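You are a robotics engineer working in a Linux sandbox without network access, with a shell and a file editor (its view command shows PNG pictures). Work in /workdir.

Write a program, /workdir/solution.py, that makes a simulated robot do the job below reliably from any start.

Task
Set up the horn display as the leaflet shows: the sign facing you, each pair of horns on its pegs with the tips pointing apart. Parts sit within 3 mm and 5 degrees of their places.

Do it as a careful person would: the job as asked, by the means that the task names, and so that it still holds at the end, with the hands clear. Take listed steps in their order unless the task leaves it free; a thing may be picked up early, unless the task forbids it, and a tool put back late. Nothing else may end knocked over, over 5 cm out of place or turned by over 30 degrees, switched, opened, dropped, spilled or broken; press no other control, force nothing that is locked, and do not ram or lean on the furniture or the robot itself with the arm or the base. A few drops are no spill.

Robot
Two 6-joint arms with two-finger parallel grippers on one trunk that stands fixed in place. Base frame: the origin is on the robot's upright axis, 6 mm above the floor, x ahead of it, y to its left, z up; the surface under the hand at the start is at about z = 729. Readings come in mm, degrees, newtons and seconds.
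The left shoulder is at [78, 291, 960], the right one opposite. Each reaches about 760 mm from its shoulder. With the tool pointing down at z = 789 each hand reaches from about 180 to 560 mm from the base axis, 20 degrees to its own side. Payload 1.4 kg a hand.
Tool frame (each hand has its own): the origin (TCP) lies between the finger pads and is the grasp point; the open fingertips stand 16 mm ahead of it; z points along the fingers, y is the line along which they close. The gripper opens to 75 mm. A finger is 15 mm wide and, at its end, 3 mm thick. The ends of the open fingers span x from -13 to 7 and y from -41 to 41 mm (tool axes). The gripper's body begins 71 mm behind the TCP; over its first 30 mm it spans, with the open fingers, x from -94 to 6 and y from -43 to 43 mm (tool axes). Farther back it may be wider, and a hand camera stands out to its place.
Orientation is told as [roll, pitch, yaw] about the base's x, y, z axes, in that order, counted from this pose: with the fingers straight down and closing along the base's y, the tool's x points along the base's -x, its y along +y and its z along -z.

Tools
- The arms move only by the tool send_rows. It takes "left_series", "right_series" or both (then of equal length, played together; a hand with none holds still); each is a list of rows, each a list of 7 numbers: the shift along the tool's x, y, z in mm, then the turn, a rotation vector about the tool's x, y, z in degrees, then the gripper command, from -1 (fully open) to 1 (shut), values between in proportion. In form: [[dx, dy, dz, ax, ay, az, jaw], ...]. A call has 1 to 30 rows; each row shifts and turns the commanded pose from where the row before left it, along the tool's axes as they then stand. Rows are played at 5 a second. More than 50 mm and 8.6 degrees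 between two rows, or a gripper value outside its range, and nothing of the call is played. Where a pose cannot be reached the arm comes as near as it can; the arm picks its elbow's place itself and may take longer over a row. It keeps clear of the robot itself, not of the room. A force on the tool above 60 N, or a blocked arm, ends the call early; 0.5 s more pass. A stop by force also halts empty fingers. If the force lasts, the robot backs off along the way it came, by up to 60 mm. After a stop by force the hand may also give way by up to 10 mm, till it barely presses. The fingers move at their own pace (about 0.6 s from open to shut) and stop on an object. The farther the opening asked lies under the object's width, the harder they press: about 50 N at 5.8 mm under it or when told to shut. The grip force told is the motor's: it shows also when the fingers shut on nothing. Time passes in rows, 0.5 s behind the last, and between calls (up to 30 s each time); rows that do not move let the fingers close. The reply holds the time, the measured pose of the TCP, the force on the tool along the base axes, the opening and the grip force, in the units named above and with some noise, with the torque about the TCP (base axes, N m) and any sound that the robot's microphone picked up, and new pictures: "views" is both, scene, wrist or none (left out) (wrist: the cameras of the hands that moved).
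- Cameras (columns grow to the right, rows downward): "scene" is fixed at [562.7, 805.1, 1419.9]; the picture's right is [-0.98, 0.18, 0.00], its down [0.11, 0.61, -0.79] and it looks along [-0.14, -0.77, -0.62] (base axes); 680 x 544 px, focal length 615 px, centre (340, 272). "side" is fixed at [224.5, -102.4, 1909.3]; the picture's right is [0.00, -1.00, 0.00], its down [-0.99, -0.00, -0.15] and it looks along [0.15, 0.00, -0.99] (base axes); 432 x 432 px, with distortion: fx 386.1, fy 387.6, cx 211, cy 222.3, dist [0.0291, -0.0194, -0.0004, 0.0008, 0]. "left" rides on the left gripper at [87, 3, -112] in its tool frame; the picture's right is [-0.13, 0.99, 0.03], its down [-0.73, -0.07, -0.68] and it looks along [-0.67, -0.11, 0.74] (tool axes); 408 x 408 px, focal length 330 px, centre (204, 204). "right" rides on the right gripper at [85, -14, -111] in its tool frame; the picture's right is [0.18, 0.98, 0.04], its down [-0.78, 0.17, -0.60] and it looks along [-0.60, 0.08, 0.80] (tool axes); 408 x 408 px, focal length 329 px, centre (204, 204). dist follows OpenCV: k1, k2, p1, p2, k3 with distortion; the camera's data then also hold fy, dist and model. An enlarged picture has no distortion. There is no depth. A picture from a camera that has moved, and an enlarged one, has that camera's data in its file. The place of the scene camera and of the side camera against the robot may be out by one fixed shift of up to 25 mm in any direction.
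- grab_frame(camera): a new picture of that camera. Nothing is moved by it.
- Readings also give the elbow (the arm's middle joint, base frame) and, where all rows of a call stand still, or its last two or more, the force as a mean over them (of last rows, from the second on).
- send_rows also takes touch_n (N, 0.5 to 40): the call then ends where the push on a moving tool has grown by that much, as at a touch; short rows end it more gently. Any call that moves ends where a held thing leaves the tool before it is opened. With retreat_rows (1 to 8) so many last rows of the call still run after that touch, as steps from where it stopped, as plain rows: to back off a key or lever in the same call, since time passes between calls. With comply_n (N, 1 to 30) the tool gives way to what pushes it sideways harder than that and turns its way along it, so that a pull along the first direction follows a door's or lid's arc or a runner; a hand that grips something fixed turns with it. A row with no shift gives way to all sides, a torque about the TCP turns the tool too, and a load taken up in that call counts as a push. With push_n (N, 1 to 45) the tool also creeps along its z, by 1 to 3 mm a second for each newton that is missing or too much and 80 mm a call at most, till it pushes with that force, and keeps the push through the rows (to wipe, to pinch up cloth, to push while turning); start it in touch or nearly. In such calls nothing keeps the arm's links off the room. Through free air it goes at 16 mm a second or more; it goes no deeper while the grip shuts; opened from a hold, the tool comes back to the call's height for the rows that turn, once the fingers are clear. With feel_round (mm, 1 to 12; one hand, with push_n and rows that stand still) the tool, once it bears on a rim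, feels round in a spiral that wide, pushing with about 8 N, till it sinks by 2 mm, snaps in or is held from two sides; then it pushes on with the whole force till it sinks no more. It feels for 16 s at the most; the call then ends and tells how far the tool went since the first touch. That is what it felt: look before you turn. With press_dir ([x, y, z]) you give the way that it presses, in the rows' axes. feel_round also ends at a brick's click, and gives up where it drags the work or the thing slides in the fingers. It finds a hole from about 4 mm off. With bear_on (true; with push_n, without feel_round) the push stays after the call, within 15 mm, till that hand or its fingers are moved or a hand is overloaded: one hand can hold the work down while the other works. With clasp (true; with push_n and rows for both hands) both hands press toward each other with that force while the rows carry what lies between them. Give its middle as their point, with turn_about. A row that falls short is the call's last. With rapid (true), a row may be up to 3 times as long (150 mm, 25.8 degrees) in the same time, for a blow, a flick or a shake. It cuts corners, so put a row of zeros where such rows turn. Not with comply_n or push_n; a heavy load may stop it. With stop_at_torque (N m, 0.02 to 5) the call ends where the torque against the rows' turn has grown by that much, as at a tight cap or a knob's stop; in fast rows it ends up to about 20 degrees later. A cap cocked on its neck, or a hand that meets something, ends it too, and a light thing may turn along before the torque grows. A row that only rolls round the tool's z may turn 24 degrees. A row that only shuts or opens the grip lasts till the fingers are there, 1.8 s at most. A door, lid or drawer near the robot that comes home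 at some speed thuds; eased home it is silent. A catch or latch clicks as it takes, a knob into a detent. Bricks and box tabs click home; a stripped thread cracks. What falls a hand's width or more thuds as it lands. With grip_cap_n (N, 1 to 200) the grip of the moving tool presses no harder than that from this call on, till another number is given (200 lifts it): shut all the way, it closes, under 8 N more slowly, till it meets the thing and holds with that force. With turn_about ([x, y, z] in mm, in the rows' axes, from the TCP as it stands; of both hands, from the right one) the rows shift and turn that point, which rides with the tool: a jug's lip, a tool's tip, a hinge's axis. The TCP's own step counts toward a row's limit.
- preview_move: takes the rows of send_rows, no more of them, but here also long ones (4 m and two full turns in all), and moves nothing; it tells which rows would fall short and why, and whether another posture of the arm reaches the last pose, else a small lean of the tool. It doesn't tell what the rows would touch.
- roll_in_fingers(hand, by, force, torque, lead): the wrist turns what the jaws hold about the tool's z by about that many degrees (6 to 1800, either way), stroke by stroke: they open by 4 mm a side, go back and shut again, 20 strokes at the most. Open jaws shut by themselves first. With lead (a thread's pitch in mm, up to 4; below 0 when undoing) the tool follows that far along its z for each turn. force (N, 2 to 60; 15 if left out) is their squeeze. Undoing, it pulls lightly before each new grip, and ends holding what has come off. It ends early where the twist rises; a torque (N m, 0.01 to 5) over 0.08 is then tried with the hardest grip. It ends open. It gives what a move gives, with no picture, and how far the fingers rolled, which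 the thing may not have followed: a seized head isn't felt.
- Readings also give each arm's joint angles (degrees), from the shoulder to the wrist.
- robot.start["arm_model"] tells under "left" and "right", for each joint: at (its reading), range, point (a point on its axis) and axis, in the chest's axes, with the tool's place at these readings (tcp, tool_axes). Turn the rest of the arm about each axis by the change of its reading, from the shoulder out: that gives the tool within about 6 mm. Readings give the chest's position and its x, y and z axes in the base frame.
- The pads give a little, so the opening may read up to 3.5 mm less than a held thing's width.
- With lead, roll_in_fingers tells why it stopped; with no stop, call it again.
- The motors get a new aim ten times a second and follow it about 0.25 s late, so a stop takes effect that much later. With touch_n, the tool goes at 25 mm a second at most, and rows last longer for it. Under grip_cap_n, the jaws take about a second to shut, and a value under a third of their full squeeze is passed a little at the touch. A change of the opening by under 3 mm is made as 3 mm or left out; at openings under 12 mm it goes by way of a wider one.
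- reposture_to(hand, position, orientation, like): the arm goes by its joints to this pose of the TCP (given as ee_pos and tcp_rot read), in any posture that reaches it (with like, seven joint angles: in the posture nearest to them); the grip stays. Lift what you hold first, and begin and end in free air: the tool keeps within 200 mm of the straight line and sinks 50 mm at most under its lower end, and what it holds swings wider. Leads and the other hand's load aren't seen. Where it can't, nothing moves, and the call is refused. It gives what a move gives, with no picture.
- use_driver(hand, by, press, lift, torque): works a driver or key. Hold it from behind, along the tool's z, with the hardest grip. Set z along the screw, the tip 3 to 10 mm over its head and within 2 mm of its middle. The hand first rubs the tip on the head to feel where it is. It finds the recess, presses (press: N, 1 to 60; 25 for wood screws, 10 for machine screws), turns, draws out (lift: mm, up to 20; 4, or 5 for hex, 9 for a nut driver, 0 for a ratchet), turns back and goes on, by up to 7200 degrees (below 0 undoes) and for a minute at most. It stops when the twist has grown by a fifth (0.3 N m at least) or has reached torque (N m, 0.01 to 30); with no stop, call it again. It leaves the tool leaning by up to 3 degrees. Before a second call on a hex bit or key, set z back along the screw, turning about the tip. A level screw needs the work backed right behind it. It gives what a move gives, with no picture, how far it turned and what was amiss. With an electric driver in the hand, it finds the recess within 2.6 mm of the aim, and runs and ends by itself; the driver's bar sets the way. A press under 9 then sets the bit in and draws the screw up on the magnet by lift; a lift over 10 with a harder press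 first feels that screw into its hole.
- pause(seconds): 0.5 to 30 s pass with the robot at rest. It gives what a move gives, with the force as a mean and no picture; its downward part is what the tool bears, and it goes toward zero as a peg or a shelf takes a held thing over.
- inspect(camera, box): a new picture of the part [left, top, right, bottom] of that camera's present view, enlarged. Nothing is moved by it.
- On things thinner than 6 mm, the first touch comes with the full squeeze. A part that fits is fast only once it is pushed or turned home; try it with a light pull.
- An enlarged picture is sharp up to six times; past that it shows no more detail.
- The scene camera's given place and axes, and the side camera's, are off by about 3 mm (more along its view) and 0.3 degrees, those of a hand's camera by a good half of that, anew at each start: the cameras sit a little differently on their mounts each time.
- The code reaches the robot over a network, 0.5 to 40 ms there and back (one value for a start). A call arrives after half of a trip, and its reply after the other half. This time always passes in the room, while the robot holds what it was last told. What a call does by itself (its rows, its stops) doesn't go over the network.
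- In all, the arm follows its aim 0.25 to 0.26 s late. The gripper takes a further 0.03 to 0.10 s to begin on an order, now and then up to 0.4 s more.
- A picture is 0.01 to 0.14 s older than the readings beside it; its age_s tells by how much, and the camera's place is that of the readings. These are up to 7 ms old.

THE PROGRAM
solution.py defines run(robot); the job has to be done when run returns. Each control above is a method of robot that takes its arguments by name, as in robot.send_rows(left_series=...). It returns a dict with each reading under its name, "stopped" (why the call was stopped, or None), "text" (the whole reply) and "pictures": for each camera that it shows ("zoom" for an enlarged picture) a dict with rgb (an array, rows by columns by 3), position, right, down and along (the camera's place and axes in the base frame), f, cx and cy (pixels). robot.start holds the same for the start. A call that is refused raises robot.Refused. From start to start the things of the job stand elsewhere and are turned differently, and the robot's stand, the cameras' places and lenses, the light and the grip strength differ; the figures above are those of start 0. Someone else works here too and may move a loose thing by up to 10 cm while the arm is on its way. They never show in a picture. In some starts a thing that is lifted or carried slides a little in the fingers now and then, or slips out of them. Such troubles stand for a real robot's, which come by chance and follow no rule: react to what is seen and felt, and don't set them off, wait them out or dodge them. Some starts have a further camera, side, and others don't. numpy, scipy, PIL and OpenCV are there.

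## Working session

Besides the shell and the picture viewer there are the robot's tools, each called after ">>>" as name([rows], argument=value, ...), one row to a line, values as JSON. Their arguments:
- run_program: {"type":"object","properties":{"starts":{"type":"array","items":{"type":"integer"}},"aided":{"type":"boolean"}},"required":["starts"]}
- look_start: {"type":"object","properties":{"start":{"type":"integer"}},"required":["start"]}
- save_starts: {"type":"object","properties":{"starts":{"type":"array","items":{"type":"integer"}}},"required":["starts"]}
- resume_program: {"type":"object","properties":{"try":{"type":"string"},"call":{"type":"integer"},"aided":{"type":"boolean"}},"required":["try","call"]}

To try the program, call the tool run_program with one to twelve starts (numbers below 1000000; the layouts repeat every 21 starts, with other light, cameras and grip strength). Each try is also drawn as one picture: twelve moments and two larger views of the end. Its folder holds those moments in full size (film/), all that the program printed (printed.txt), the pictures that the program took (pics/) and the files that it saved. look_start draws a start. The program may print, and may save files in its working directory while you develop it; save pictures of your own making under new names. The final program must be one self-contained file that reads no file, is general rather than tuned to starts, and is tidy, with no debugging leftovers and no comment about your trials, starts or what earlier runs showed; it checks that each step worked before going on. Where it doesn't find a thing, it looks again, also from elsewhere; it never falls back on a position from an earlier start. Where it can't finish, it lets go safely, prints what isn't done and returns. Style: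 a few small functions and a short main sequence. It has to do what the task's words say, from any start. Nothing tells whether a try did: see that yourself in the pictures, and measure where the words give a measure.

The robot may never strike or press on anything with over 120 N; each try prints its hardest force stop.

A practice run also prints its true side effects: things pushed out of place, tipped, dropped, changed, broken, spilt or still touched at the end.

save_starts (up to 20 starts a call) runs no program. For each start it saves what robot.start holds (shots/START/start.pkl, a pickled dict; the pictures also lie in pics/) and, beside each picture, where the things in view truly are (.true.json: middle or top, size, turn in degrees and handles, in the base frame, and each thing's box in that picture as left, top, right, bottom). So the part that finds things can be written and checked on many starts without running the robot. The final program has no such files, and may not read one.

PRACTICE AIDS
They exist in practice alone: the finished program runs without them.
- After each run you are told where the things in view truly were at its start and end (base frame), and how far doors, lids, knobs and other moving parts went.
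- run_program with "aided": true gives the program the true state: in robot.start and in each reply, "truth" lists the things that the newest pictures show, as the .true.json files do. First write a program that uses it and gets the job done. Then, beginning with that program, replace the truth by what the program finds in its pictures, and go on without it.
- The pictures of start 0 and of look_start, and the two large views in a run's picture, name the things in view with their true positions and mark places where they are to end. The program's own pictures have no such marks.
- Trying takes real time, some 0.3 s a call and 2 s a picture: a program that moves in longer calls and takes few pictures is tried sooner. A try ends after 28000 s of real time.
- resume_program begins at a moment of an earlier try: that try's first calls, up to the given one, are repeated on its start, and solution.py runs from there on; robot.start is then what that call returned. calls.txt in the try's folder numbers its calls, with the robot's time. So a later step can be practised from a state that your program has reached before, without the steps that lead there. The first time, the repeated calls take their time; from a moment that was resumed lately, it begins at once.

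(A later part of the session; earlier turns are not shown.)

```bash
cd /workdir && cat src/calib.py src/survey.py | head -400
```

```text
# ---------------------------------------------------------------- calibrating on the base
def best_fit(views, shape, guesses, sigma, scene=()):
    """The best of some guessed poses after fitting, with the share of its edges that were met."""
    trials = [Frame(T, shape) for T in guesses]
    marks = [fit(views, [trial], {trial: sigma}, scene)[0] for trial in trials]
    shares = [share * count / (count + 10) for share, count in marks]
    return (trials[np.argmax(shares)].T, max(shares)) if trials else (None, 0.0)


def find_base(cell):
    """The base's rough pose, from the fixed cameras or else from the hands'; one view tells little about its distance."""
    shape, bench = base_shape(), pose((500, 0, 760))
    tiles, stances = tiling(bench, (-160, 160), (-340, 340), 8), spun(np.eye(4), range(-28, 29, 4))
    spots = [None] * len(cell.cameras) + [(0, y, 0) for y in (100, -100, 250, -250, 0, 0)]
    found = []
    for source, spot in zip(list(cell.cameras) + cell.arms * 3, spots):
        if spot is None or face(cell, source, apply(bench, [spot]), 480):
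            view = cell.view(source, None if spot else tiles.reshape(-1, 3))
            T, share = best_fit([view], shape, search([view], shape, stances, tiles, spread=9), (8, 8, 20, 1, 1, 2))
            if share > 0.3:
                sight = T[:3, 3] - view.eye
                found.append((share, pose(T[:3, 3] + 0.7 * sight * (bench - T)[2, 3] / sight[2], rot(Z * heading(T)))))
            if share > 0.6:
                break
            if spot:
                rest(cell, source)
    if not found:
        raise Trouble("the base was not found")
    cell.base = Frame(max(found, key=lambda pair: pair[0])[1], shape, kind="base")
    cell.things, cell.mounted = [cell.base], [cell.base]


def apparent_base(cell, view):
    """Where the base seems to be to a camera whose own pose is only roughly known."""
    base, found = cell.base, []
    stances, tiles = spun(pose(R=base.T[:3, :3]), range(-9, 10, 3)), tiling(base.T, (-80, 80), (-80, 80), 5)
    for rise in (0, -25, 25, -50, 50):
        guesses = [base.T] + search([view], base.shape, stances, tiles + rise * Z, spread=8, most=3)
        found.append(best_fit([view], base.shape, guesses, (6, 6, 12, 3, 3, 2), cell.things[1:]))
        if found[-1][1] > 0.66:
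            break
    return max(found, key=lambda pair: pair[1])[0]


class Sighting:
    """A hand camera's view with the arm's readings, and the directions in which it saw landmarks."""

    def __init__(self, cell, arm):
        self.view, self.arm = cell.view(arm), arm
        self.sensed, self.posture, self.marks = arm.sensed, arm.posture, {}

    def measure(self, cell, thing, guess):
        seen, view = Frame(guess, thing.shape), self.view
        others = [other for other in cell.things if other is not thing]
        share, count = fit([view], [seen], {seen: loose(3, 0.5)}, others, 12)[0]
        points = thing.shape.outline(apply(inv(seen.T), view.eye))[:, :3]
        self.marks.pop(thing, None)
        if share > 0.48 and count > 0.3 * len(points):
            points = points[view.sees(apply(seen.T, points), others)]
            points = points[np.linspace(0, len(points) - 1, 12).astype(int)]
            self.marks[thing] = points / cell.scale, unit(apply(inv(view.camera.world) @ seen.T, points))


def adjust(cell, sightings):
    """Find the arms' flaws, the things' poses and the kit's scale that best explain the sightings."""
    poses = np.array([thing.T for thing in cell.things])
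    data = [[np.array(column) for column in zip(*[(s.sensed, s.posture, cell.things.index(thing), *marks)
                                                  for s in sightings if s.arm is arm for thing, marks in s.marks.items()])]
            for arm in cell.arms]

    def unpack(x):
        moves = x[49:].reshape(-1, 4)
        moved = pose(poses[:, :3, 3] + 50 * moves[:, :3], rot(10 * moves[:, 3:] * Z) @ poses[:, :3, :3])
        return x[:48].reshape(2, 4, 6) * FLAW_SIZES, 1 + 0.04 * x[48], moved

    def misses(x):
        (flaws, scale, moved), found = unpack(x), [x]
        for arm, own, columns in zip(cell.arms, flaws, data):
            if columns:
                sensed, postures, which, landmarks, rays = columns
                seen = apply(inv(arm.corrected(sensed, postures, own) @ arm.mount) @ moved[which], landmarks * scale)
                miss = (seen - rays * norm(seen)[..., None]).reshape(len(seen), -1) / 1.2
                found.append((miss / (1 + norm(miss)[:, None] ** 2 / 9) ** 0.35).ravel())
        return np.concatenate(found)

    known = np.r_[np.ravel([arm.flaws / np.maximum(FLAW_SIZES, 1e-9) for arm in cell.arms]), (cell.scale - 1) / 0.04]
    flaws, cell.scale, moved = unpack(optimize.least_squares(misses, np.r_[known, np.zeros(4 * len(poses))], max_nfev=12, ftol=1e-3).x)
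    for thing, T in zip(cell.things, moved):
        thing.T, thing.shape = T, cell.shape(thing.kind)
    for arm, own in zip(cell.arms, flaws):
        arm.flaws = own
        arm.sense(arm.sensed)
    for s in sightings:
        s.view.camera.parent.T = s.arm.corrected(s.sensed, s.posture, s.arm.flaws)


def refine(cell, sightings):
    """Measure every known thing anew in every sighting, and adjust to that."""
    for sighting, thing in itertools.product(sightings, cell.things):
        sighting.measure(cell, thing, thing.T)
    adjust(cell, sightings)


def calibrate_mount(arm, pictures):
    """Where the hand's camera truly sits, from the edges of the open fingers."""
    camera = Frame(arm.told_mount)
    fit([View(picture, camera) for picture in pictures], [Frame(np.eye(4), hand_shape(FULL_OPEN))],
        {camera: (2, 2, 3, 0.2, 0.2, 0.2)})
    arm.mount = camera.T


def calibrate_fixed_camera(cell, name):
    """Where a fixed camera truly is among the known things; it is given up if they can't be made out."""
    views, told, found = [cell.view(name, thing.corners) for thing in cell.things[:6]], cell.cameras[name], []
    seen = apparent_base(cell, cell.view(name, cell.base.middle + 250 * SPHERE))
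    for guess in (seen, pose(seen[:3, 3], cell.base.T[:3, :3])):
        pivot = Frame(cell.base.T)
        camera = Frame(inv(guess) @ told, parent=pivot)
        for view in views:
            view.camera = camera
        for sigma in (loose(8, 1), loose(4, 1), loose(1.5, 0.3)):
            marks = fit(views, cell.things, {pivot: sigma}, cell.things, 12)
        found.append((marks.prod(1).sum() / (marks[:, 1].sum() + 60), camera.world))
    share, cell.cameras[name] = max(found, key=lambda pair: pair[0])
    if share < 0.4 or norm(offset(told, cell.cameras[name])[3:]) > 2:
        del cell.cameras[name]


def calibrate(cell):
    """Look at the base from many sides with each hand, and learn from that how the arms err."""
    sightings = []
    for arm in cell.arms:
        arm.set_jaw(FULL_OPEN)
        calibrate_mount(arm, [cell.robot.grab_frame(camera=arm.hand)["pictures"][arm.hand]])
        rest(cell, arm)
    find_base(cell)
    for arm in cell.arms:
        rest(cell, cell.other(arm))
        own = []
        for _ in range(12):
            points = apply(cell.base.T, cell.base.shape.edges[::8, :3] * [1, 1, 0] + Z)
            if sum(bool(s.marks) for s in own) < 8 and face(cell, arm, points, 340, [s.view for s in own]):
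                own.append(Sighting(cell, arm))
                own[-1].measure(cell, cell.base, apparent_base(cell, own[-1].view))
                if len(own) % 3 == 0:
                    adjust(cell, sightings + own)
        if sum(bool(s.marks) for s in own) < 4:
            raise Trouble(f"the {arm.hand} hand's camera could not make out the base")
        sightings += own
    adjust(cell, sightings)
    refine(cell, sightings)
    return sightings

# ---------------------------------------------------------------- finding the parts
KIT = {"shelf": 2, "sign": 1, "side": 2, "horn": 12}
# The shares of a part's edges that the pictures show where it surely is, and where it likely stands or has fallen.
SURE, LIKELY, LIKELY_FALLEN = 0.64, {"shelf": 0.52, "sign": 0.52, "side": 0.4, "horn": 0.62}, 0.55
HORN_BALANCE = np.array([2.0, 0, 19.0])


def resting(shape, turns, gap=0.0):
    """Poses with these turns in which the shape's middle is over the origin and its lowest point at gap."""
    T = pose(R=turns)
    return pose(-apply(T, [shape.middle])[:, 0] * [1, 1, 0] + np.outer(gap - apply(T, shape.corners)[..., 2].min(1), Z)) @ T


def lying(horn):
    """How a horn's shape lies with its weight over the origin, rolled by each eighth of a turn."""
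    rolls = [resting(horn, rot(np.outer(range(60, 125), Y)) @ rot(Z * roll)) for roll in range(0, 360, 45)]
    stable = np.array([poses[apply(poses, [HORN_BALANCE])[:, 0, 2].argmin()] for poses in rolls])
    return pose(-apply(stable, [HORN_BALANCE])[:, 0] * [1, 1, 0]) @ stable


def stances_of(kind, shape, fallen=False):
    """The ways in which a part may stand, lie or have fallen: for each, its poses and how far it may differ from them."""
    if kind == "horn":
        return [(spun(np.eye(4), range(0, 360, 15)), (1.5, 1.5, 1.5, 0.2, 0.2, 6)),
                (spun(lying(shape), range(0, 360, 15)), (2, 2, 4, 5, 5, 12))]
    delivered = resting(shape, np.eye(3)[None], 8.0 * (kind == "shelf"))
    ways = [(spun(delivered, np.linspace(0, 360 if kind == "side" else 180, 60, False)), (2, 2, 2, 0.2, 0.2, 2))]
    falls = {"side": np.outer((90, -90), X), "sign": np.outer((90, -90), Y), "shelf": np.outer((0, 158, 90), Y)}[kind]
    return ways + [(spun(resting(shape, R[None], 6.0), range(0, 360, 3)), (4, 4, 6, 6, 6, 6)) for R in rot(falls) if fallen]


def nearest_views(cell, views, thing, most=6):
    """The views that show the thing best."""
    points = carried(thing.world, thing.shape.balls)[::3, :3]
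    merits = [view.sees(points, cell.others(thing)).mean() * min(view.f / norm(view.eye - thing.middle), 1.3) for view in views]
    return [views[i] for i in np.argsort(merits)[::-1][:most] if merits[i] > 0.1]


def agreement(views, thing, scene):
    """The share of the thing's edges that the views show, each allowed to err a little."""
    marks = np.zeros((len(views), 2))
    for mark, view in zip(marks, views):
        seen = Frame(thing.world, thing.shape)
        mark[:] = fit([view], [seen], {seen: loose(1, 0.3)}, [other for other in scene if other is not thing], 4)[0]
    return marks.prod(1).sum() / (marks[:, 1].sum() + 15)


def fit_in_views(cell, views, thing, sigma, scene):
    """Fit the thing to the views that show it best; returns the share of its edges met in them."""
    views = nearest_views(cell, views, thing)
    fit(views, [thing], {thing: sigma}, scene, 12, 1.0)
    return agreement(views, thing, scene)


def likely(cell, kind):
    return max(LIKELY[kind], LIKELY_FALLEN if cell.mishaps else 0)


def upright(thing):
    return thing.world[2, 2] > 0.9


def overlaps(thing, others):
    return clearance(carried(thing.world, thing.shape.balls), others) < -2.5


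def candidates(cell, views, kind, tiles, wanted, variants=1):
    """Parts of a kind that the views show apart from the known things, the surest first, with their marks."""
    shape, found, chosen = cell.shape(kind), [], []
    for stances, sigma in stances_of(kind, shape, bool(cell.mishaps)):
        sure = [thing for mark, thing in chosen if mark > SURE]
        if len(sure) >= wanted:
            break
        most = 5 * (wanted - len(sure)) + 5
        for T in search(views, shape, stances, cell.grounded(tiles), cell.things + sure, 5, most, variants):
            thing = Frame(T, shape, kind=kind)
            if not overlaps(thing, sure):
                found.append((fit_in_views(cell, views, thing, sigma, cell.things + sure), thing))
                sure += [thing] * int(found[-1][0] > SURE and variants == 1)
        chosen = []
        for mark, thing in sorted(found, key=lambda pair: -pair[0]):
            if not overlaps(thing, cell.things + [other for _, other in chosen]):
                chosen.append((mark, thing))
    return chosen


def find_leaflet(cell, views):
    """The leaflet, which leans back behind the base."""
    shape, foot = leaflet_shape(), cell.base.T @ pose((145, 0, -26))
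    stances = spun(pose(R=foot[:3, :3] @ rot(-60 * Y)), range(-24, 25, 2))
    guesses = search(views, shape, stances, tiling(foot, (-70, 110), (-200, 200), 5), spread=7, most=3)
    return Frame(best_fit(views, shape, guesses, (4, 4, 2, 1, 1, 1), cell.things)[0], shape, kind="leaflet")


def stand_under(thing, level):
    """Room for the low holders or battens on which a board is delivered."""
    x, y, _ = np.ptp(thing.shape.corners, axis=0)
    width, length, height, middles = {"shelf": (x, y, 4, [0]), "side": (x - 44, y + 16, 14, [0]),
                                      "sign": (x + 18, 28, 19, [-0.3 * y, 0.3 * y])}[thing.kind]
    foot = level - thing.T[2, 3]
    return Frame(thing.T, Shape([box(span(0, width), span(middle, length), (foot, foot + height)) for middle in middles]))


def sweep(cell, earlier=()):
    """Sightings of the whole bench, each half by its own hand."""
    sightings = []
    for arm, side in zip(cell.arms[::-1], (-1, 1)):
        for x, y in ((-140, 120), (50, 170), (90, 310), (-130, 300), (-100, 440), (100, 450)):
            points = apply(cell.base.T, (x, side * y, 1) + box((-60, 0, 60), (-70, 0, 70), [0]))
            for _ in range(2):
                if face(cell, arm, points, 360, [s.view for s in [*earlier, *sightings[-1:]]]):
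                    sightings.append(Sighting(cell, arm))
        rest(cell, arm)
    return sightings


def stretch_out(cell):
    """Sightings of the base with each arm at full stretch, where it errs otherwise than when bent."""
    sightings, points = [], apply(cell.base.T, box((-90, 0, 90), (-200, -100, 0, 100, 200), [1]))
    for arm in cell.arms:
        for _ in range(4):
            if face(cell, arm, points, 360, [s.view for s in sightings], stretched=True):
                sightings.append(Sighting(cell, arm))
        rest(cell, arm)
    return sightings


def close_views(cell, points, distance, count=2, facing=Z, margin=0.0):
    """Enlarged views of the points from several sides, by the nearer hand or else by the other."""
    nearer, views = cell.nearer_arm(points.mean(0)), []
    for arm in (nearer, cell.other(nearer)):
        rest(cell, cell.other(arm))
        while len(views) < count and face(cell, arm, points, distance, views, facing):
            views.append(cell.view(arm, np.vstack([points, points.mean(0) + margin * SPHERE])))
        if views:
            break
    return views


def tumbled_boards(cell, views, kind, tiles):
    """Boards in any attitude that the views may show apart from the known things, with their marks."""
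    shape, turns, found = cell.shape(kind), rot(unit(np.cross(SPHERE, Z)) * np.degrees(np.arccos(SPHERE[:, 2:]))), []
    for first in range(8):
        stances = spun(resting(shape, turns[first::8], 4.0), range(0, 360, 6))
        for T in search(views, shape, stances, cell.grounded(tiles), cell.things, 10, 6, 3):
            thing = Frame(T, shape, kind=kind)
            marks = [fit_in_views(cell, views, thing, loose(size, size), cell.things) for size in (7, 3)]
            if min(norm(thing.middle - other.middle) for other in cell.things) > 15:
                found.append((marks[-1], thing))
    return found


def tumbled_horns(cell, views, found):
    """Doubtful horns with their marks, after trying them in other attitudes."""
    for i in list(range(len(found))) * 12:
        if max(mark for mark, _ in found) < 0.72:
            change = pose(HORN_BALANCE) @ step(cell.random.normal(0, (3, 3, 3, 10, 10, 60))) @ pose(-HORN_BALANCE)
            horn = Frame(found[i][1].T @ change, cell.shape("horn"), kind="horn")
            mark = fit_in_views(cell, views, horn, (4, 4, 4, 9, 9, 20), cell.things)
            if mark > found[i][0] + 0.02 and not overlaps(horn, cell.things + [cell.mat]):
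                found[i] = mark, horn
    return found


def examine(cell, kind, point, reach):
    """The likeliest part of a kind within reach of a point, and its mark, from a close look."""
    extent = reach + cell.shape(kind).radius
    fine, coarse = (tiling(pose(point), (-reach, reach), (-reach, reach), pitch) for pitch in (3, 8))
    views = close_views(cell, point + box((-extent, 0, extent), (-extent, 0, extent), [0]), min(130 + 1.6 * extent, 400), 3)
    found = candidates(cell, views, kind, fine, 1, 4)[:4] if views else []
    if kind == "horn":
        found = tumbled_horns(cell, views, found)
    elif views and cell.mishaps:
        found += tumbled_boards(cell, views, kind, coarse)
    mark, thing = max(found, key=lambda pair: pair[0], default=(0.0, None))
    if thing and kind == "horn":
        thing.colour, = name_colours(horn_tint(cell, views, thing), list(COLOURS))
    if thing and kind == "sign":
        turn_lettering(cell, views, thing)
    if thing and kind == "shelf" and cell.mishaps:
        turn_pegs(cell, views, thing)
    return mark, thing


def find_parts(cell, sightings, kind):
    """Add the parts of a kind to the known things, doubtful ones after a closer look; tells whether all were found."""
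    tiles = tiling(cell.base.T, (-240, 260), (-550, 550), 4) if kind == "horn" else tiling(cell.base.T, (-240, 130), (-400, 400), 6)
    missing = KIT[kind] - sum(thing.kind == kind for thing in cell.things)
    for leniency in (0, 0.03, 0.06):
        for mark, thing in candidates(cell, [s.view for s in sightings], kind, tiles, missing)[:missing + 3]:
            log('cand', kind, mark, thing.middle)
            if mark < (SURE if kind == "horn" else likely(cell, kind) + 0.03) or not upright(thing):
                mark, thing = examine(cell, kind, thing.middle, 20)
                log('  examined', mark)
            if mark > likely(cell, kind) - leniency:
                cell.things.append(thing)
                missing -= 1
            if not missing:
                return True
        sightings += sweep(cell, sightings)
    print(f"Not found: {missing} of the {kind} parts.")
    return False


def find_again(cell, kind):
    """Forget the loose parts of a kind, and search the whole bench for them."""
    cell.things = [thing for thing in cell.things if thing not in cell.loose(kind)]
    sightings = sweep(cell)
    find_parts(cell, sightings, kind)
    identify(cell, [s.view for s in sightings])


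def look_for(cell, thing, reach):
    """Find a loose thing anew near where it was, or else forget it."""
    cell.things.remove(thing)
    for distance in sorted({reach, 110, 110 if thing.kind == "horn" else 230}):
        mark, found = examine(cell, thing.kind, cell.grounded(thing.middle), distance)
        log('look_for', distance, mark, found and offset(thing.T, found.T), thing.colour, found and found.colour)
        if mark > likely(cell, thing.kind) and found.colour == thing.colour:
            thing.T = found.T
            cell.things.append(thing)
            return


def find_in_hand(cell, arm):
    """Search the plane of the jaws for a held board that has slid far."""
    thing, tool = arm.held, arm.tool.T
    views = [cell.view(source, thing.middle + 1.5 * thing.shape.radius * SPHERE) for source in [*cell.cameras, *cell.arms]]
    stances = pose(R=tool[:3, :3]) @ turn(np.outer(range(-60, 61, 3), Y)) @ thing.T
    tiles = tiling(tool @ turn(90 * X), (-60, 60), (-60, 60), 4)
    guesses = [thing.world] + search(views, thing.shape, stances, tiles, cell.others(thing), 8, 12, 3)
    trials = [Frame(inv(tool) @ T, thing.shape, Frame(tool)) for T in guesses]
    for trial in trials:
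        fit(views, [trial], {trial.parent: FAR_SLIP / 2}, cell.others(thing), 12, 1.0)
    log('in hand', [round(float(agreement(views, trial, cell.others(thing))), 2) for trial in trials])
    thing.T = inv(tool) @ max(trials, key=lambda trial: agreement(views, trial, cell.others(thing))).world


def follow_base(cell):
    """If the base has been pushed, let all that stands on its mat go along."""
    base = cell.base
    views = [cell.view(source, base.middle + 220 * SPHERE) for source in [*cell.cameras, *cell.arms]]
    views = nearest_views(cell, views, base)
    T, share = best_fit(views, base.shape, [apparent_base(cell, view) for view in views], (4, 4, 2, 0.3, 0.3, 2), cell.things[1:])
    log('follow_base', share, T is not None and offset(base.T, T), agreement(views, base, cell.things))
    if share > 0.45 and agreement(views, Frame(T, base.shape), cell.things[1:]) > agreement(views, base, cell.things) + 0.15:
```

```bash
cd /workdir && cat src/calib.py src/survey.py | tail -n +401; cat src/watch.py
```

```text
        move = pose([*T[:2, 3], base.T[2, 3]], rot(Z * heading(T))) @ inv(base.T)
        for thing in cell.things + cell.unknown:
            if not thing.parent and cell.grounded(thing.middle)[2] > cell.mat.world[2, 3] - 1:
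                thing.T = move @ thing.T


def turn_lettering(cell, views, sign):
    """Turn the sign's frame so that the face with the lettering looks along its -x."""
    lettered = []
    for side in (-1, 1):
        points = apply(sign.T, box([side * SIGN_THICK], np.linspace(-100, 100, 60), np.linspace(28, 50, 8)) * cell.scale)
        contrasts = []
        for view in views:
            seen = points[view.sees(points, cell.things, sign)]
            if len(seen) > 150 and side * unit(view.eye - sign.middle) @ sign.T[:3, 0] > 0.25:
                dark, light = np.percentile(view.sample(view.project(seen))[:, 0], (30, 93)) + 10
                contrasts.append(light / dark)
        lettered.append(np.median(contrasts or [1.42]))
    if lettered[1] > lettered[0]:
        sign.T = sign.T @ turn(Z * 180)


def turn_pegs(cell, views, shelf):
    """Turn the shelf's frame over if the views show that its pegs are on the other face; tells whether it did."""
    plank, over = Frame(shelf.world, cell.shape("plank")), pose(-SHELF_THICK * cell.scale * Z, rot(180 * Y))
    rows, evidence = [Frame(T, cell.shape("pegs"), plank) for T in (np.eye(4), over)], -6.0
    for view in views:
        plank.T = shelf.world
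        shares, counts = fit([view], [plank, *rows], {plank: loose(1, 0.3)}, [plank, *cell.others(shelf)], 4).T
        evidence += (shares[0] > 0.55) * (counts * (shares - 0.3)) @ (0, -1, 1)
        log('pegs', shares.round(2).tolist(), counts)
    if evidence > 0:
        shelf.T = shelf.T @ over
    return evidence > 0


COLOURS = {"black": (0.22, 0.22, 0.23), "red": (0.65, 0.2, 0.2), "gold": (0.95, 0.72, 0.25),
           "green": (0.3, 0.55, 0.3), "white": (0.95, 0.95, 0.93), "blue": (0.25, 0.38, 0.75)}
MAT_GREY = 0.73


def tint(cell, views, thing, points, grey_points):
    """The colour at the points against that at some neutral points, as logarithms."""
    found = []
    for view in views:
        groups = [group[view.sees(group, cell.others(thing))] for group in (points, grey_points)]
        if min(map(len, groups)) > 2:
            own, grey = (np.log(np.median(view.sample(view.project(group)), 0) + 6.0) for group in groups)
            found.append(own - grey)
    return np.median(found or [np.zeros(3)], 0)


def name_colours(tints, names):
    """Names for the tints, with each of the names used once at most."""
    misses = (np.reshape(tints, (-1, 1, 3)) - np.log([COLOURS[name] for name in names]).reshape(-1, 3)) @ CONTRAST
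    return [names[j] for j in optimize.linear_sum_assignment(norm(misses) ** 2)[1]]


def horn_tint(cell, views, horn):
    around = cell.grounded(np.vstack([circle(horn.middle, radius, 40)[:, :3] for radius in (50, 70, 90)]))
    around[:, 2] = np.minimum(around[:, 2], cell.mat.world[2, 3]) + 1
    return tint(cell, nearest_views(cell, views, horn), horn, apply(horn.T, horn.shape.rings[5:20, :3]), around) + np.log(MAT_GREY)


def identify(cell, views):
    """See which way the loose sign faces, and share out among the loose horns the colours that are not mounted yet."""
    for sign in cell.loose("sign"):
        turn_lettering(cell, views, sign)
    horns = cell.loose("horn")
    names = collections.Counter(2 * list(COLOURS)) - collections.Counter(thing.colour for thing in cell.mounted)
    for horn, colour in zip(horns, name_colours([horn_tint(cell, views, horn) for horn in horns], list(names.elements()))):
        horn.colour = colour


def read_leaflet(cell, views, leaflet):
    """The colours of the six pairs in the leaflet's plan: front row first, left before right."""
    plan = Frame(leaflet.T @ pose(PLAN_AT + Z), plan_shape())
    views = views + close_views(cell, plan.middle + 1.4 * (plan.corners - plan.middle) + 5 * Z, 280, 2, plan.T[:3, 2])
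    views = nearest_views(cell, views, plan)
    if fit_in_views(cell, views, plan, loose(3, 1), cell.others(leaflet)) < 0.45:
        raise Trouble("the leaflet's plan could not be read")
    paper = apply(plan.T, box([49], np.linspace(-60, 60, 30), [0]))
    pairs = [box(span(x, 8), [y + d for y in pair for d in (-4, 4)], [0]) * PLAN_SCALE for x in ROW_X for pair in (PEG_Y[:2], PEG_Y[2:])]
    return name_colours([tint(cell, views, leaflet, apply(plan.T, points), paper) for points in pairs], list(COLOURS))


def note_bare_spots(cell, views):
    """Remember the spots on the bench that some view shows to be plain and bare."""
    spots = cell.grounded(apply(cell.base.T, box(range(-215, 100, 15), range(-480, 481, 15), [0])))
    patches = spots[:, None] + np.vstack([circle(Z, radius, 20)[:, :3] for radius in (8, 16, 24)])
    bare = np.zeros(len(spots), bool)
    for view in views:
        near = np.flatnonzero(~bare & view.sees(spots + Z, cell.things))
        shades = np.log(view.sample(view.project(patches[near])) + 10.0) @ CONTRAST
        bare[near] = (np.ptp(shades, axis=1) < (0.3, 0.12, 0.16)).all(1) if len(near) else False
    level = np.ptp(cell.grounded(patches)[..., 2], axis=1) == 0
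    cell.bare_spots = np.unique(np.vstack([cell.bare_spots, spots[bare & level]]), axis=0)


def furnish(cell):
    """Add the mat, the bench and the bounds of the work round the base."""
    bounds = [box((-900, 900), y, (-300, 900)) for y in ((-900, -630), (700, 900))]
    bench = box((-900, 600), (-700, 700), (-300, -(MAT_DEPTH + MAT_THICK) * cell.scale))
    cell.mat = Frame(pose(np.array([-58, 0, -MAT_DEPTH]) * cell.scale), mat_shape().scaled(cell.scale), cell.base)
    cell.fixtures += [Frame(np.eye(4), Shape(bounds + [bench]), cell.base), cell.mat]


def survey(cell):
    """Calibrate, find every part and read the leaflet; returns the colours of the six pairs."""
    sightings = calibrate(cell)
    furnish(cell)
    sightings += sweep(cell) + stretch_out(cell)
    for kind in ("shelf", "sign", "side"):
        if not find_parts(cell, sightings, kind):
            raise Trouble("the kit seems to be incomplete")
    refine(cell, sightings)
    refine(cell, sightings)
    views = [s.view for s in sightings]
    fit(views, [cell.mat], {cell.mat: (6, 6, 0.3, 0, 0, 0.5)}, cell.things)
    leaflet = find_leaflet(cell, views)
    cell.things.append(leaflet)
    cell.unknown = [Frame(cell.base.T, Shape([box((-260, 600), (-700, 700), (-90, 55))]))]
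    find_parts(cell, sightings, "horn")
    cell.unknown = [stand_under(thing, cell.mat.world[2, 3]) for thing in cell.things if thing.kind in ("shelf", "sign", "side")]
    for name in list(cell.cameras):
        calibrate_fixed_camera(cell, name)
    identify(cell, [s.view for s in sightings])
    note_bare_spots(cell, views)
    for arm in cell.arms:
        arm.rest_toward(cell.base.middle)
    return read_leaflet(cell, views, leaflet)


# ---------------------------------------------------------------- watching a part
# Half the way between a part's two joints, and the room round each that is worth enlarging.
JOINTS = {"side": (33 * X, box((-20, 20), (-20, 20), (-4, 50))), "horn": (0 * X, box((-24, 24), (-24, 24), (-6, 66))),
          "shelf": (SLOT_Y * Y, box((-30, 30), (-30, 30), (-10, 42))), "sign": (SLOT_Y * Y, box((-30, 30), (-30, 30), (-20, 48)))}
SLIP, FAR_SLIP = np.array([1.5, 0.7, 1.5, 1.5, 3, 1.5]), np.array([12, 0.7, 12, 1.5, 14, 1.5])
CREDIBLE = 0.53  # the least share of a thing's edges that close pictures show where it truly is


def joints(cell, kind, T):
    return apply(T, (np.outer((-1, 1), JOINTS[kind][0]) + MOUTH[kind] * Z) * cell.scale)


def joint_zones(cell, thing, *targets):
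    """Points round each of the thing's joints and its target; joints that lie close together share one zone."""
    spread, around = JOINTS[thing.kind]
    around = around * ((1.7, 1.7, 1) if targets and thing.kind == "horn" else 1)
    zones = np.hstack([joints(cell, thing.kind, T)[:, None] + around @ T[:3, :3].T for T in (thing.world, *targets)])
    return zones if norm(spread) > 50 else [np.vstack(zones)]


def shoot(cell, sources, thing, *targets):
    """For each camera, enlarged views of those joints of the thing, and of their targets, that it has before it."""
    zones, shots = joint_zones(cell, thing, *targets), []
    for source in sources:
        views = [cell.view(source, zone) for zone in zones if cell.blank_view(source).sees(zone, []).mean() > 0.3]
        shots.append((source, views + ([cell.view(source)] if source is sources[0] and len(views) < len(zones) else [])))
    return [(source, views) for source, views in shots if views]


def keep_in_sight(cell, arm, target, anew=False):
    """Turn the idle hand's camera on the held thing's joints, anew or unless two cameras can relate it to its place."""
    idle, zones = cell.other(arm), joint_zones(cell, arm.held, target)
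    edges = np.vstack([apply(board.world, board.shape.edges[:, :3]) for board in landmarks(cell, arm.held, target)[0]]) + Z
    own, idling, *fixed = (cell.blank_view(source) for source in (arm, idle, *cell.cameras))
    witnesses = sum(max(view.sees(zone, []).mean() for zone in zones) > (0.7 if view is idling else 0.4) for view in (idling, *fixed))
    log('  sight', witnesses, own.sees(edges, cell.things).sum(), anew)
    if anew or witnesses + (own.sees(edges, cell.things).sum() > 20) < 2:
        log('KEEP IN SIGHT')
        face(cell, idle, np.vstack(zones), 300 if arm.held.kind == "horn" else 380, [own, *fixed] + [idling] * anew)


def restore(poses):
    for frame, T in poses.items():
        frame.T = T


def measure(cell, shots, thing, sigma, boards=(), supports=()):
    """Fit each shot's camera, then the thing, within sigma if that will do; returns the shares of edges met.

    The boards serve as landmarks, and the supports among them have the last word.
    """
    holder, free, views = thing.parent, {}, [view for _, own in shots for view in own]
    scene = cell.things + [Frame(pose(-2 * Z), cell.mat.shape, cell.mat)]
    seat = Frame(np.eye(4), parent=holder) if holder else Frame(thing.T)
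    thing.attach(seat)
    guesses = [{seat: sigma}]
    for source, own in shots:
        pivot, holds = Frame(pose(thing.middle)), source in cell.arms and source.held is thing
        if holds:
            holder.attach(pivot)
            guesses += [{seat: sigma / 3, pivot: loose(4, 0.8)}] * bool(boards)
        for view in own:
            view.camera.attach(holder if holds else pivot)
        free[pivot] = loose(0.7, 0.1) if source in cell.cameras else loose(1, 0.2)
    usual, trials = len(guesses), []
    guesses += [{seat: wider} for wider in [np.maximum(sigma, loose(4, 3)), loose(8, 10)] + [FAR_SLIP] * 7 * bool(holder)]
    start = best = {frame: frame.T for frame in (*free, seat)}
    for guess in guesses:
        restore(start)
        if len(trials) > usual + 2:
            seat.T = best[seat] @ step(cell.random.normal(0, 0.6 * FAR_SLIP))
        for pivot, (_, own) in zip(free, shots):
            fit(own, boards if trials else [thing, *boards], {pivot: 3 * free[pivot]}, scene, 40)
        fit(views, [thing, *boards] if len(guess) > 1 else [thing], guess, scene, 80 if trials else 24, len(trials) >= usual)
        marks = fit(views, [thing, *boards], {**free, seat: np.minimum(guess[seat] / 3, 2)}, scene, 8 if trials else 1)
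        merit = marks.prod(1).sum() / (marks[:, 1].sum() + 10) + marks[0].prod() / (marks[0, 1] + 10)
        trials.append((merit - 0.05 * (len(trials) >= usual), marks[0, 0], {frame: frame.T for frame in start}))
        _, share, best = max(trials, key=lambda trial: trial[0])
        if share > (0.67 if len(trials) > usual else 1 if boards else 0.74):
            break
    restore(best)
    marks = fit(views, [thing, *supports], {**free, seat: sigma / 3}, scene, 1)
    log('meas', thing.kind, [round(float(t[0]), 2) for t in trials], marks.round(2).tolist(), 'seat', offset(start[seat], seat.T), 'piv', *[p.T[:3, 3] - start[p][:3, 3] for p in list(free)[:1]]); show(views, [thing, *boards], cell)
    thing.attach(holder)
    return marks.prod(1) / (marks[:, 1] + 10)


def follow_taper(arm):
    """Where the jaws have closed further on a horn, it has slid out of them as far as its taper tells."""
    if arm.held and arm.held.kind == "horn" and arm.opening < arm.held_width - 1.5:
        rings = arm.held.shape.rings
        before, now = (rings[abs(2 * rings[:, 3] - width).argmin(), :3] for width in (arm.held_width, arm.opening))
        arm.held.T, arm.held_width = arm.held.T @ pose(before - now), arm.opening
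        log('TAPER', before - now)


def gauge(cell, arm, thing, sigma, target=None):
    """Measure how a thing stands against the hand and, near its target, against the parts already mounted."""
    sources, boards, supports = [arm, cell.other(arm), *cell.cameras], [], []
    if arm.held and arm.opening < 3:
        raise Trouble(f"the {thing.kind} has slipped out of the fingers")
    follow_taper(arm)
    if target is None:
        shots = shoot(cell, sources[:1] if thing.kind == "horn" else sources, thing)
    else:
        shots = shoot(cell, sources, thing, target)
        boards, supports = landmarks(cell, thing, target)
    before, shares = thing.T, measure(cell, shots, thing, sigma, boards, supports)
    for source, views in shots:
        if source is arm or source is cell.other(arm) and source.held:
            source.locate(views[-1].camera.world @ inv(source.mount))
    if target is not None: log('  off', offset(target, thing.world))
    if thing.kind == "shelf" and cell.mishaps and turn_pegs(cell, [view for _, views in shots for view in views], thing):
        raise Trouble("the shelf is the other way up")
    arm.doubts = arm.doubts + 1 if shares[0] < CREDIBLE else 0
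    if arm.doubts:
        thing.T = thing.T if thing.kind == "horn" else before
        raise Trouble(f"the {thing.kind} is not where it should be")
    if supports and shares[1:].max() < 0.38:
        raise Trouble(f"the place for the {thing.kind} is not where it should be")


def landmarks(cell, thing, target):
    """The boards already mounted, and those of them on which the thing is to rest."""
    boards = [other for other in cell.mounted if other is not thing and other.kind != "horn"]
    return boards, [board for board in boards if clearance(carried(target, thing.shape.balls), [board]) < 1]


def audit(cell, things):
    """Measure things that should sit in their places; returns the shares of their edges met."""
    shots, sigma = [], loose(0.6, 0.5)
    if things[0].kind == "horn":
        points = np.vstack([apply(thing.T, thing.shape.rings[8:, :3]) for thing in things])
        behind = unit(Z - 0.6 * np.mean([thing.T[:3, 0] for thing in things], 0))
        shots = [(None, [view]) for view in close_views(cell, points, 170 + 15 * len(things), 2 + len(things) // 3, behind, 80)]
        sigma = np.r_[0.6, 0.6, 0.3, 0.03, 0.03, 6]
    else:
        rest_both(cell)
    shares = []
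    for thing in things:
        sources = list(cell.cameras) + ([] if len(shots) > 1 else cell.arms)
        shares.append(measure(cell, shots + shoot(cell, sources, thing), thing, sigma, *landmarks(cell, thing, thing.T))[0])
    return shares


def sits(thing, poses, degrees=2.5):
    """Whether the thing is in one of the poses, turned about its upright by so many degrees at most."""
    errors = offset(poses, thing.world) / (2.2, 2.2, 5 if thing.kind == "horn" else 2.2, 3.5, 3.5, degrees)
    return bool(((norm(errors[..., :3]) < 1) & (norm(errors[..., 3:5]) < 1) & (abs(errors[..., 5]) < 1)).any())
```

```bash
cd /workdir && cat src/plan.py
```

```text
# ---------------------------------------------------------------- choosing grips
# A grip: the tool's pose on the part, how the open hand stands aside from that pose,
# how the part is tilted when it is put down, the width held, and a cost.
GRIP = np.dtype([*((name, float, (4, 4)) for name in ("pose", "aside", "tilt")), ("width", float), ("cost", float)])
SPARE = {"side": 26, "sign": 24, "shelf": 10, "horn": 11}
HOVER = {"side": (0, 0, 32), "sign": (0, 0, 46), "shelf": (-10, 0, 30), "horn": (0, 0, 26)}
MOUTH = {"side": -TENON_DEPTH, "sign": 0.0, "shelf": -SHELF_THICK, "horn": 0.0}
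LEANS = {"shelf": {0: 0, 2: 0.5, 4: 1.1, 6: 2, 8: 3.7, 10: 6.7}, "sign": {2: 0, 5: 0.5, 8: 1.3, 10: 2.5, 12: 4.5, 14: 7, 16: 11}}
STAND_OFF, SIGN_ENTRY = 50.0, 22.0
FACE_ON = np.add.outer((90, -90), range(-45, 46, 5)).ravel()
Move = collections.namedtuple("Move", "cost how arm grip target next_grip", defaults=[None] * 5)
NO_MOVE = Move(np.inf)


def cheapest(moves):
    return min([NO_MOVE, *moves], key=lambda move: move.cost)


def dearer(move, extra):
    return move._replace(cost=move.cost + extra)


def grip_list(poses, widths, costs):
    return np.rec.fromarrays([poses, *[np.broadcast_to(np.eye(4), np.shape(poses))] * 2, widths, costs], GRIP)


def joined(lists):
    return np.concatenate(lists).view(np.recarray)


def grips_at(spots, turns, pitches, depth):
    """Grips on spots (x, y, z, width, cost) so far ahead of the tool's origin, pitched about the jaws' line."""
    spots, R = np.array(spots, float), (turns[:, None] @ rot(np.outer(pitches, Y)) @ DOWN).reshape(-1, 3, 3)
    T = pose(spots[:, None, :3], R) @ pose(-depth * Z)
    return grip_list(T.reshape(-1, 4, 4), *np.repeat(spots[:, 3:], len(R), 0).T)


def horn_grips(cell, height, fan, depth):
    """Grips all round a horn at some height, square to its bend."""
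    (centre, lower), (radius, _) = horn_line(np.array([height, height - 7]) / HORN_HEIGHT)
    bend = rot(np.degrees(np.arctan2(centre[0] - lower[0], 7)) * Y)
    spot = (*centre * cell.scale, 2 * radius * cell.scale, (height / 20) ** 2 + ((depth - 7) / 4) ** 2)
    grips, rings = grips_at([spot], bend @ rot(np.outer(range(6, 360, 12), Z)), range(-fan, fan + 1, 6), depth), cell.shape("horn").rings
    x, _, z = apply(inv(grips.pose), rings[:, :3]).T
    covered = (z < 16) & (z - 20 < x) & (x < FINGER_FRONT)
    grips.width = np.maximum(grips.width, 2 * (rings[:, 3:4] * covered).max(0))
    return grips[grips.width < spot[3] + 4.5]


def edge_pinches(cell, turns, side):
    """Grips across the lying sign, which the jaws barely span: one finger goes down first and draws up to its edge."""
    height, tip = SIGN_HEIGHT * cell.scale, np.array([0, side * FULL_OPEN / 2, 16])
    spots = [(0, y, height / 2, min(height + 3, FULL_OPEN), 3 + (y / 50) ** 2) for y in range(-75, 76, 15)]
    grips = grips_at(spots, turns, FACE_ON, 14)
    grips.pose = grips.pose @ pose(-side * (FULL_OPEN - height + 4) / 2 * Y)
    grips.aside = pose(tip + 6 * side * Y, rot(5 * side * X)) @ pose(-tip)
    return grips


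@functools.lru_cache(maxsize=None)
def all_grips(cell, arm, kind, pinches=False):
    """The grips that fit a kind of part, cheaper where they hold it better; pinches are with the fingertips."""
    k, fan = np.array([cell.scale] * 4 + [1]), range(-114, 115, 6)
    along_x, along_y, along_z = rot([90 * Z, -90 * Z]), rot([0 * Z, 180 * Z]), rot([90 * X, -90 * X])
    if kind == "side":
        faces = [(x, 0, z, SIDE_THICK, (x / 45) ** 2) for x, z in (
            (-40, 18), (-15, 20), (0, 40), (0, 62), (20, 40), (20, 62), (45, 30), (45, 60), (52, 85), (52, 108))]
        post = [(NOTCH_X, 0, z, 27, 2.5) for z in (96, 112)]
        sets = [grips_at(faces * k, along_y, fan, 4), grips_at(post * k, along_x, fan, 12)]
        for depth in (13, 15) * pinches:
            sets.append(grips_at((post + [(0, 0, -8, 67.2, 4)]) * k, along_x, FACE_ON, depth))
            sets.append(grips_at([(-46, 0, 22.6, 45.2, 3)] * k, along_z, FACE_ON + 90, depth))
    elif kind == "sign":
        faces = [(0, y, z, SIGN_THICK, (y / 70) ** 2 + 0.3 * (z > 60)) for y in range(-132, 133, 12) for z in (30, 46, 56, 63)]
        sets = [grips_at(faces * k, along_x, fan, 4)] + [edge_pinches(cell, along_z, side) for side in (1, -1) if pinches]
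    elif kind == "shelf":
        edges = [(0, y, z, SHELF_WIDTH, (y / 50) ** 2 + max(z, 0)) for y in range(-105, 106, 15) for z in (-4, -2, 2.5)]
        faces = [(-17, y, -SHELF_THICK / 2, SHELF_THICK, (y / 70) ** 2 + 0.5) for y in range(-80, 81, 20)]
        front = grips_at(faces * k, along_z, range(-140, -39, 10), 4)
        sets = [front, grip_list(turn(180 * Z) @ front.pose, front.width, front.cost)]
        for lean in (0, -4, 4):
            sets.append(grips_at(edges * k, along_x, range(-60, 61, 5 if lean == 0 else 15), 9))
            sets[-1].aside = pose(9 * Z, rot(lean * sets[-1].pose[:, 1, :3])) @ pose(-9 * Z)
            sets[-1].cost += abs(lean) / 8
        sets += [grips_at(edges * k, along_x, range(135, 226, 15), 12)] * pinches
    else:
        sets = [horn_grips(cell, height, 120, 7) for height in (12, 17, 24, 31)]
        sets += [horn_grips(cell, height, 156, depth) for height in (8, 18, 29, 42) for depth in (11, 14, 17) if pinches]
    grips, part = joined(sets), [Frame(np.eye(4), cell.shape(kind))]
    for level, gap in ((-15, 1), (-62, 6)):
        grips = grips[clearance(carried(grips.pose, arm.opened(grips.width)[:, arm.hand_balls[:, 2] < level]), part) > gap]
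    return grips


def leaning(kind, grips, sense):
    """Each grip with the board leaning by each of the small angles at which it still goes home."""
    (angles, costs), pivot = np.tile(np.transpose(list(LEANS[kind].items())), len(grips)), MOUTH[kind] * Z
    grips = np.repeat(grips, len(LEANS[kind]))
    if len(grips):
        grips.tilt = pose(pivot, rot(np.outer(sense * angles, Y))) @ pose(-pivot)
        grips.cost += costs
    return grips


def standable(arm, grips):
    """The grips with which a horn can be stood up, at worst tipped so little that it rights itself."""
    if not len(grips):
        return grips
    tips, grips = np.arange(0, 22, 3), grips.copy()
    axes = unit(np.cross(grips.pose[:, :3, 2], -Z))
    tipped = pose(np.multiply.outer(HORN_GIRTH[0] * np.sin(np.radians(tips)), Z)[:, None],
                  rot(np.multiply.outer(tips, axes).reshape(-1, 3)).reshape(len(tips), -1, 3, 3))
    balls = arm.opened(grips.width)
    gaps = np.array([(apply(T @ grips.pose, balls[..., :3])[..., 2] - balls[..., 3]).min(-1) for T in tipped])
    choice = ((tips[:, None] / 10) ** 2 + 6 * np.exp(-gaps / 2)).argmin(0), np.arange(len(grips))
    grips.tilt, grips.cost = tipped[choice], grips.cost + (tips[choice[0]] / 10) ** 2
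    return grips[gaps[choice] > 1]


def rate(cell, arm, thing, poses, grips, stations=5):
    """The cost of having the thing in each grip at each pose.

    It is high where joints or fingers have little room, and where a step has failed before.
    The arm has to reach so many stations: hovering, halfway down, there, and twice backed off.
    """
    T, lift = poses[:, None] @ (grips.tilt @ grips.pose), HOVER[thing.kind][2] * Z
    body = arm.hand_balls[arm.hand_balls[:, 3] > 15]
    floors = np.minimum(cell.grounded(poses[:, :3, 3])[:, 2:], cell.mat.world[2, 3])
    above = (T[..., 2, :3] @ body[:, :3].T + T[..., 2, 3:] - body[:, 3]).min(-1) > floors - 1
    room = np.zeros(above.shape)
    room[above] = arm.reach(pose(lift) @ T[above])[1]
    costs, at = np.where(room > 1, grips.cost + 12 / np.maximum(room, 1), np.inf), np.nonzero(room > 1)
    if stations > 1 and len(at[0]):
        shut, opened = T[at], T[at] @ grips.aside[at[1]]
        postures, rooms = arm.reach(np.array([pose(lift) @ shut, pose(lift / 2) @ shut]
                                             + [opened @ pose(-back * STAND_OFF * Z) for back in (0, 0.4, 1)]))
        room = rooms[:stations].min(0)
        obstacles = cell.obstacles(thing) + cell.other(arm).parts(cell.other(arm).rest)
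        gaps = np.where(room > 1, 12.0, -9)
        for station in (2, 0, 1, 3, 4):
            live = gaps > -1
            if live.any():
                balls = arm.balls(postures[station, live], grips.width[at[1][live]] + SPARE[thing.kind] * (station > 1))
                gaps[live] = np.minimum(gaps[live], arm.gaps(postures[station, live], balls, obstacles, 12).min(1))
        cramped = 12 / np.maximum(room, 1) + 6 * np.exp(-np.maximum(gaps, -1) / 2) + (rooms.min(0) < 1)
        tried = sum(np.exp(-(((T[at] - mishap) * [2, 2, 2, 0.01]) ** 2).sum((1, 2))) for mishap in cell.mishaps)
        costs[at] = np.where(gaps > -1, grips.cost[at[1]] + cramped + tried, np.inf)
    return costs


def usable(cell, arm, thing, T, grips, stations=5):
    """The grips that work on the thing at a pose, with the cost of that added."""
    grips = grips.copy()
    if len(grips):
        grips.cost = rate(cell, arm, thing, T[None], grips, stations)[0]
    return grips[np.isfinite(grips.cost)]


def ways_to_take(cell, arm, thing):
    """The grips that work on a loose thing. Beside a lying horn, the lower finger opens less than the upper."""
    grips = joined([all_grips(cell, arm, thing.kind, not upright(thing)), *cell.last_grips.get(thing, [])])
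    if thing.kind == "horn" and not upright(thing):
        slopes = (thing.T @ grips.pose)[:, 2, 1]
        grips.aside = pose(np.outer(np.clip(1.6 * slopes, -0.85, 0.85) * SPARE["horn"] / 2, Y))
    return usable(cell, arm, thing, thing.T, grips)


def mounting(cell, arm, thing, T, grips):
    """The grips with which the thing can be put in its place."""
    if thing.kind == "sign":
        grips, T = usable(cell, arm, thing, T @ turn(-SIGN_ENTRY * Y), grips[grips.width < 10], 3), pose(-8 * Z) @ T
    if thing.kind in LEANS:
        return usable(cell, arm, thing, T, leaning(thing.kind, grips, -np.sign(T[0, 0])), 3)
    return usable(cell, arm, thing, T, grips)


def some(cell, grips, count=50):
    """A varied choice among the cheaper grips."""
    return grips[np.argsort(grips.cost - 0.8 * cell.random.gumbel(size=len(grips)))[:count]]


def crowding(gaps):
    return np.where(gaps > 12, 600 / (gaps ** 2 + 1), np.inf)


def plan_hand_over(cell, thing, giver, first, taker, second):
    """The cheapest way to pass the thing from hand to hand in the air."""
    first, second, random, best = some(cell, first), some(cell, second), cell.random, NO_MOVE
    if not (len(first) and len(second)):
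        return best
    spare, backs = SPARE[thing.kind], pose(np.outer((0, -STAND_OFF), Z))[:, None]
    hands = carried(second.pose @ backs, taker.opened(second.width + spare))
    pairs = np.array([crowding(clearance(hands, giver.hand_parts(grip.pose, grip.width + spare), 60).min(0)) for grip in first])
    R = rot(random.normal(0, 35, (900, 3))) @ rot(np.outer(random.uniform(0, 360, 900), Z))
    poses = pose(random.uniform((280, -150, 950), (560, 150, 1150), (900, 3)), R) @ pose(-thing.shape.middle)
    poses = poses[clearance(carried(poses, thing.shape.balls), cell.obstacles(thing)) > 25]
    sides = (giver, first), (taker, second)
    hopes = [(giving[:, None] + pairs + taking).min() for giving, taking in zip(
        *(rate(cell, arm, thing, poses, grips, 1) for arm, grips in sides))]
    poses = poses[np.argsort(hopes + overhang(apply(inv(cell.base.T) @ poses, [thing.shape.middle])[:, 0]))[:20]]
    for T, giving, taking in zip(poses, *(rate(cell, arm, thing, poses, grips) for arm, grips in sides)):
        balls = taker.balls(taker.reach(T @ second.pose @ backs)[0], second.width + spare)
        hopes = giving + (pairs + taking).min(1)
        for i in np.argsort(hopes)[:5]:
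            if hopes[i] < best.cost:
                parts = giver.parts(giver.reach(T @ first.pose[i])[0], first.width[i] + spare)
                costs = giving[i] + taking + crowding(clearance(balls, parts, 60).min(0))
                best = cheapest([best, Move(costs.min(), "hand over", giver, first[i], T, second[costs.argmin()])])
    return best


def plan_board_regrip(cell, thing, entries, exits):
    """Pass the board to the other hand: for good, or else to get it back in a better grip."""
    exits = [(arm, grip_list(grips.pose, grips.width, grips.cost)) for arm, grips in exits]
    best = cheapest(plan_hand_over(cell, thing, *entry, *exit) for entry in entries for exit in exits if entry[0] is not exit[0])
    for (arm, first), (last, second), _ in itertools.product(entries, exits, range(4)):
        if arm is last and len(first) and len(second) and best.cost > 8 + second.cost.min():
            helper = cell.other(arm)
            back = plan_hand_over(cell, thing, helper, all_grips(cell, helper, thing.kind), arm, second)
            if back.arm:
                between_grip = grip_list([back.grip.pose], [back.grip.width], [back.cost])
                best = cheapest([best, plan_hand_over(cell, thing, arm, first, helper, between_grip)])
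    return best


def plan_set_down(cell, thing, giver, first, taker, second, stances):
    """The cheapest way to set the thing down in one of the stances and take it anew."""
    spots = cell.bare_spots[clearance(np.insert(cell.bare_spots + 15 * Z, 3, 0, 1)[:, None], cell.others(thing), 50) > 42]
    if not (len(spots) and len(first) and len(second)):
        return NO_MOVE
    first, second = some(cell, first), some(cell, second)
    sides = (giver, first), (taker, grip_list(second.pose, second.width, second.cost))
    poses = pose(cell.random.choice(spots, 500)) @ cell.random.choice(spun(stances, range(0, 360, 10)), 500)
    poses = poses[clearance(carried(poses, thing.shape.balls), cell.others(thing) + cell.unknown) > 12]
    poses = poses[np.argsort(sum(rate(cell, arm, thing, poses, grips, 1).min(1) for arm, grips in sides))[:24]]
    return cheapest(Move(giving.min() + taking.min(), "set down", giver, first[giving.argmin()], T)
                    for T, giving, taking in zip(poses, *(rate(cell, arm, thing, poses, grips) for arm, grips in sides)))


def plan_horn_regrip(cell, horn, entries, exits):
    """Stand the horn where it can be taken to its peg; else anywhere; else lay it where it can be stood up."""
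    best, entries = NO_MOVE, [(arm, grips) for arm, grips in entries if len(grips)]
    upright = [(arm, standable(arm, some(cell, all_grips(cell, arm, "horn"), 600))) for arm in cell.arms]
    anyhow = [option for option, (_, grips) in zip(upright, exits) if len(grips)]
    for extra, options in ((0, exits), (7, anyhow)):
        for (giver, first), option in itertools.product(entries, options):
            if best.cost > extra + first.cost.min() + 3:
                move = plan_set_down(cell, horn, giver, standable(giver, first), *option, np.eye(4))
                best = cheapest([best, dearer(move, extra)])
    options = [(9, *option) for option in upright] + [(18, arm, all_grips(cell, arm, "horn")) for arm in cell.arms]
    for (extra, taker, second), (giver, first) in itertools.product(options, entries):
        if best.cost > extra + first.cost.min() + 5:
            second = second[second.pose[:, 2, 2] > -0.75]
            move = plan_set_down(cell, horn, giver, first, taker, second, pose(4 * Z) @ lying(horn.shape))
            best = cheapest([best, dearer(move, extra)])
    return best


def plan_nudge(cell, sign, goal):
    """How to push the sign, which stands in the notches but off to one side, with the back of a finger on its end."""
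    side, moves = np.copysign(1, offset(goal, sign.T)[1]), []
    turns = spun(turn(np.outer((15, 30, 45), -side * X))[:, None] @ turn(np.outer((0, 180), Z)), (-40, -20, 0, 20, 40))
    spots = [(0, side * LENGTH / 2 * cell.scale, z, 0, z / 60) for z in (30, 42, 54)]
    grips = grips_at(spots, turns[:, :3, :3], range(-90, 91, 15), 8)
    outward = side * grips.pose[:, 1, :3]
    grips.pose = grips.pose @ pose(np.outer(np.sign(outward[:, 1]) * SPARE["sign"] / 2, Y))
    grips.aside, grips.cost = pose(14 * outward), grips.cost + 3 * (1 - abs(outward[:, 1]))
    for arm in cell.arms:
        upper = arm.opened(SPARE["sign"])[arm.hand_balls[:, 2] < -15]
        free = usable(cell, arm, sign, sign.T, grips[clearance(carried(sign.T @ grips.pose, upper), [sign]) > 1])
        moves += [Move(grip.cost, "nudge", arm, grip, goal) for grip in free]
    return cheapest(moves)


def plan(cell, thing, goal):
    """The next move that brings a thing, loose or in a hand, toward its goal."""
    holders = [arm for arm in cell.arms if arm.held is thing]
    if holders:
        entries = [(arm, grip_list([inv(thing.T)], [arm.opening], [0])) for arm in holders]
    elif thing.kind == "sign" and (abs(offset(goal[0], thing.T)) < (5, 20, 20, 5, 5, 5)).all():
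        return plan_nudge(cell, thing, goal[0])
    else:
        entries = [(arm, ways_to_take(cell, arm, thing)) for arm in cell.arms]
    best = cheapest(Move(grips.cost.min(), "mount", arm, grips[grips.cost.argmin()], T)
                    for arm, first in entries for T in goal for grips in [mounting(cell, arm, thing, T, first)] if len(grips))
    best = dearer(best, sum(3 * arm.doubts ** 2 + 12 * (arm.opening < 19) for arm in holders if thing.kind == "horn"))
    if best.cost < 5 + 3 * len(holders):
        return best
    exits = [(arm, joined([mounting(cell, arm, thing, T, all_grips(cell, arm, thing.kind)) for T in goal])) for arm in cell.arms]
    regrip = plan_horn_regrip if thing.kind == "horn" else plan_board_regrip
    return cheapest([best, dearer(regrip(cell, thing, entries, exits), 1)])
```

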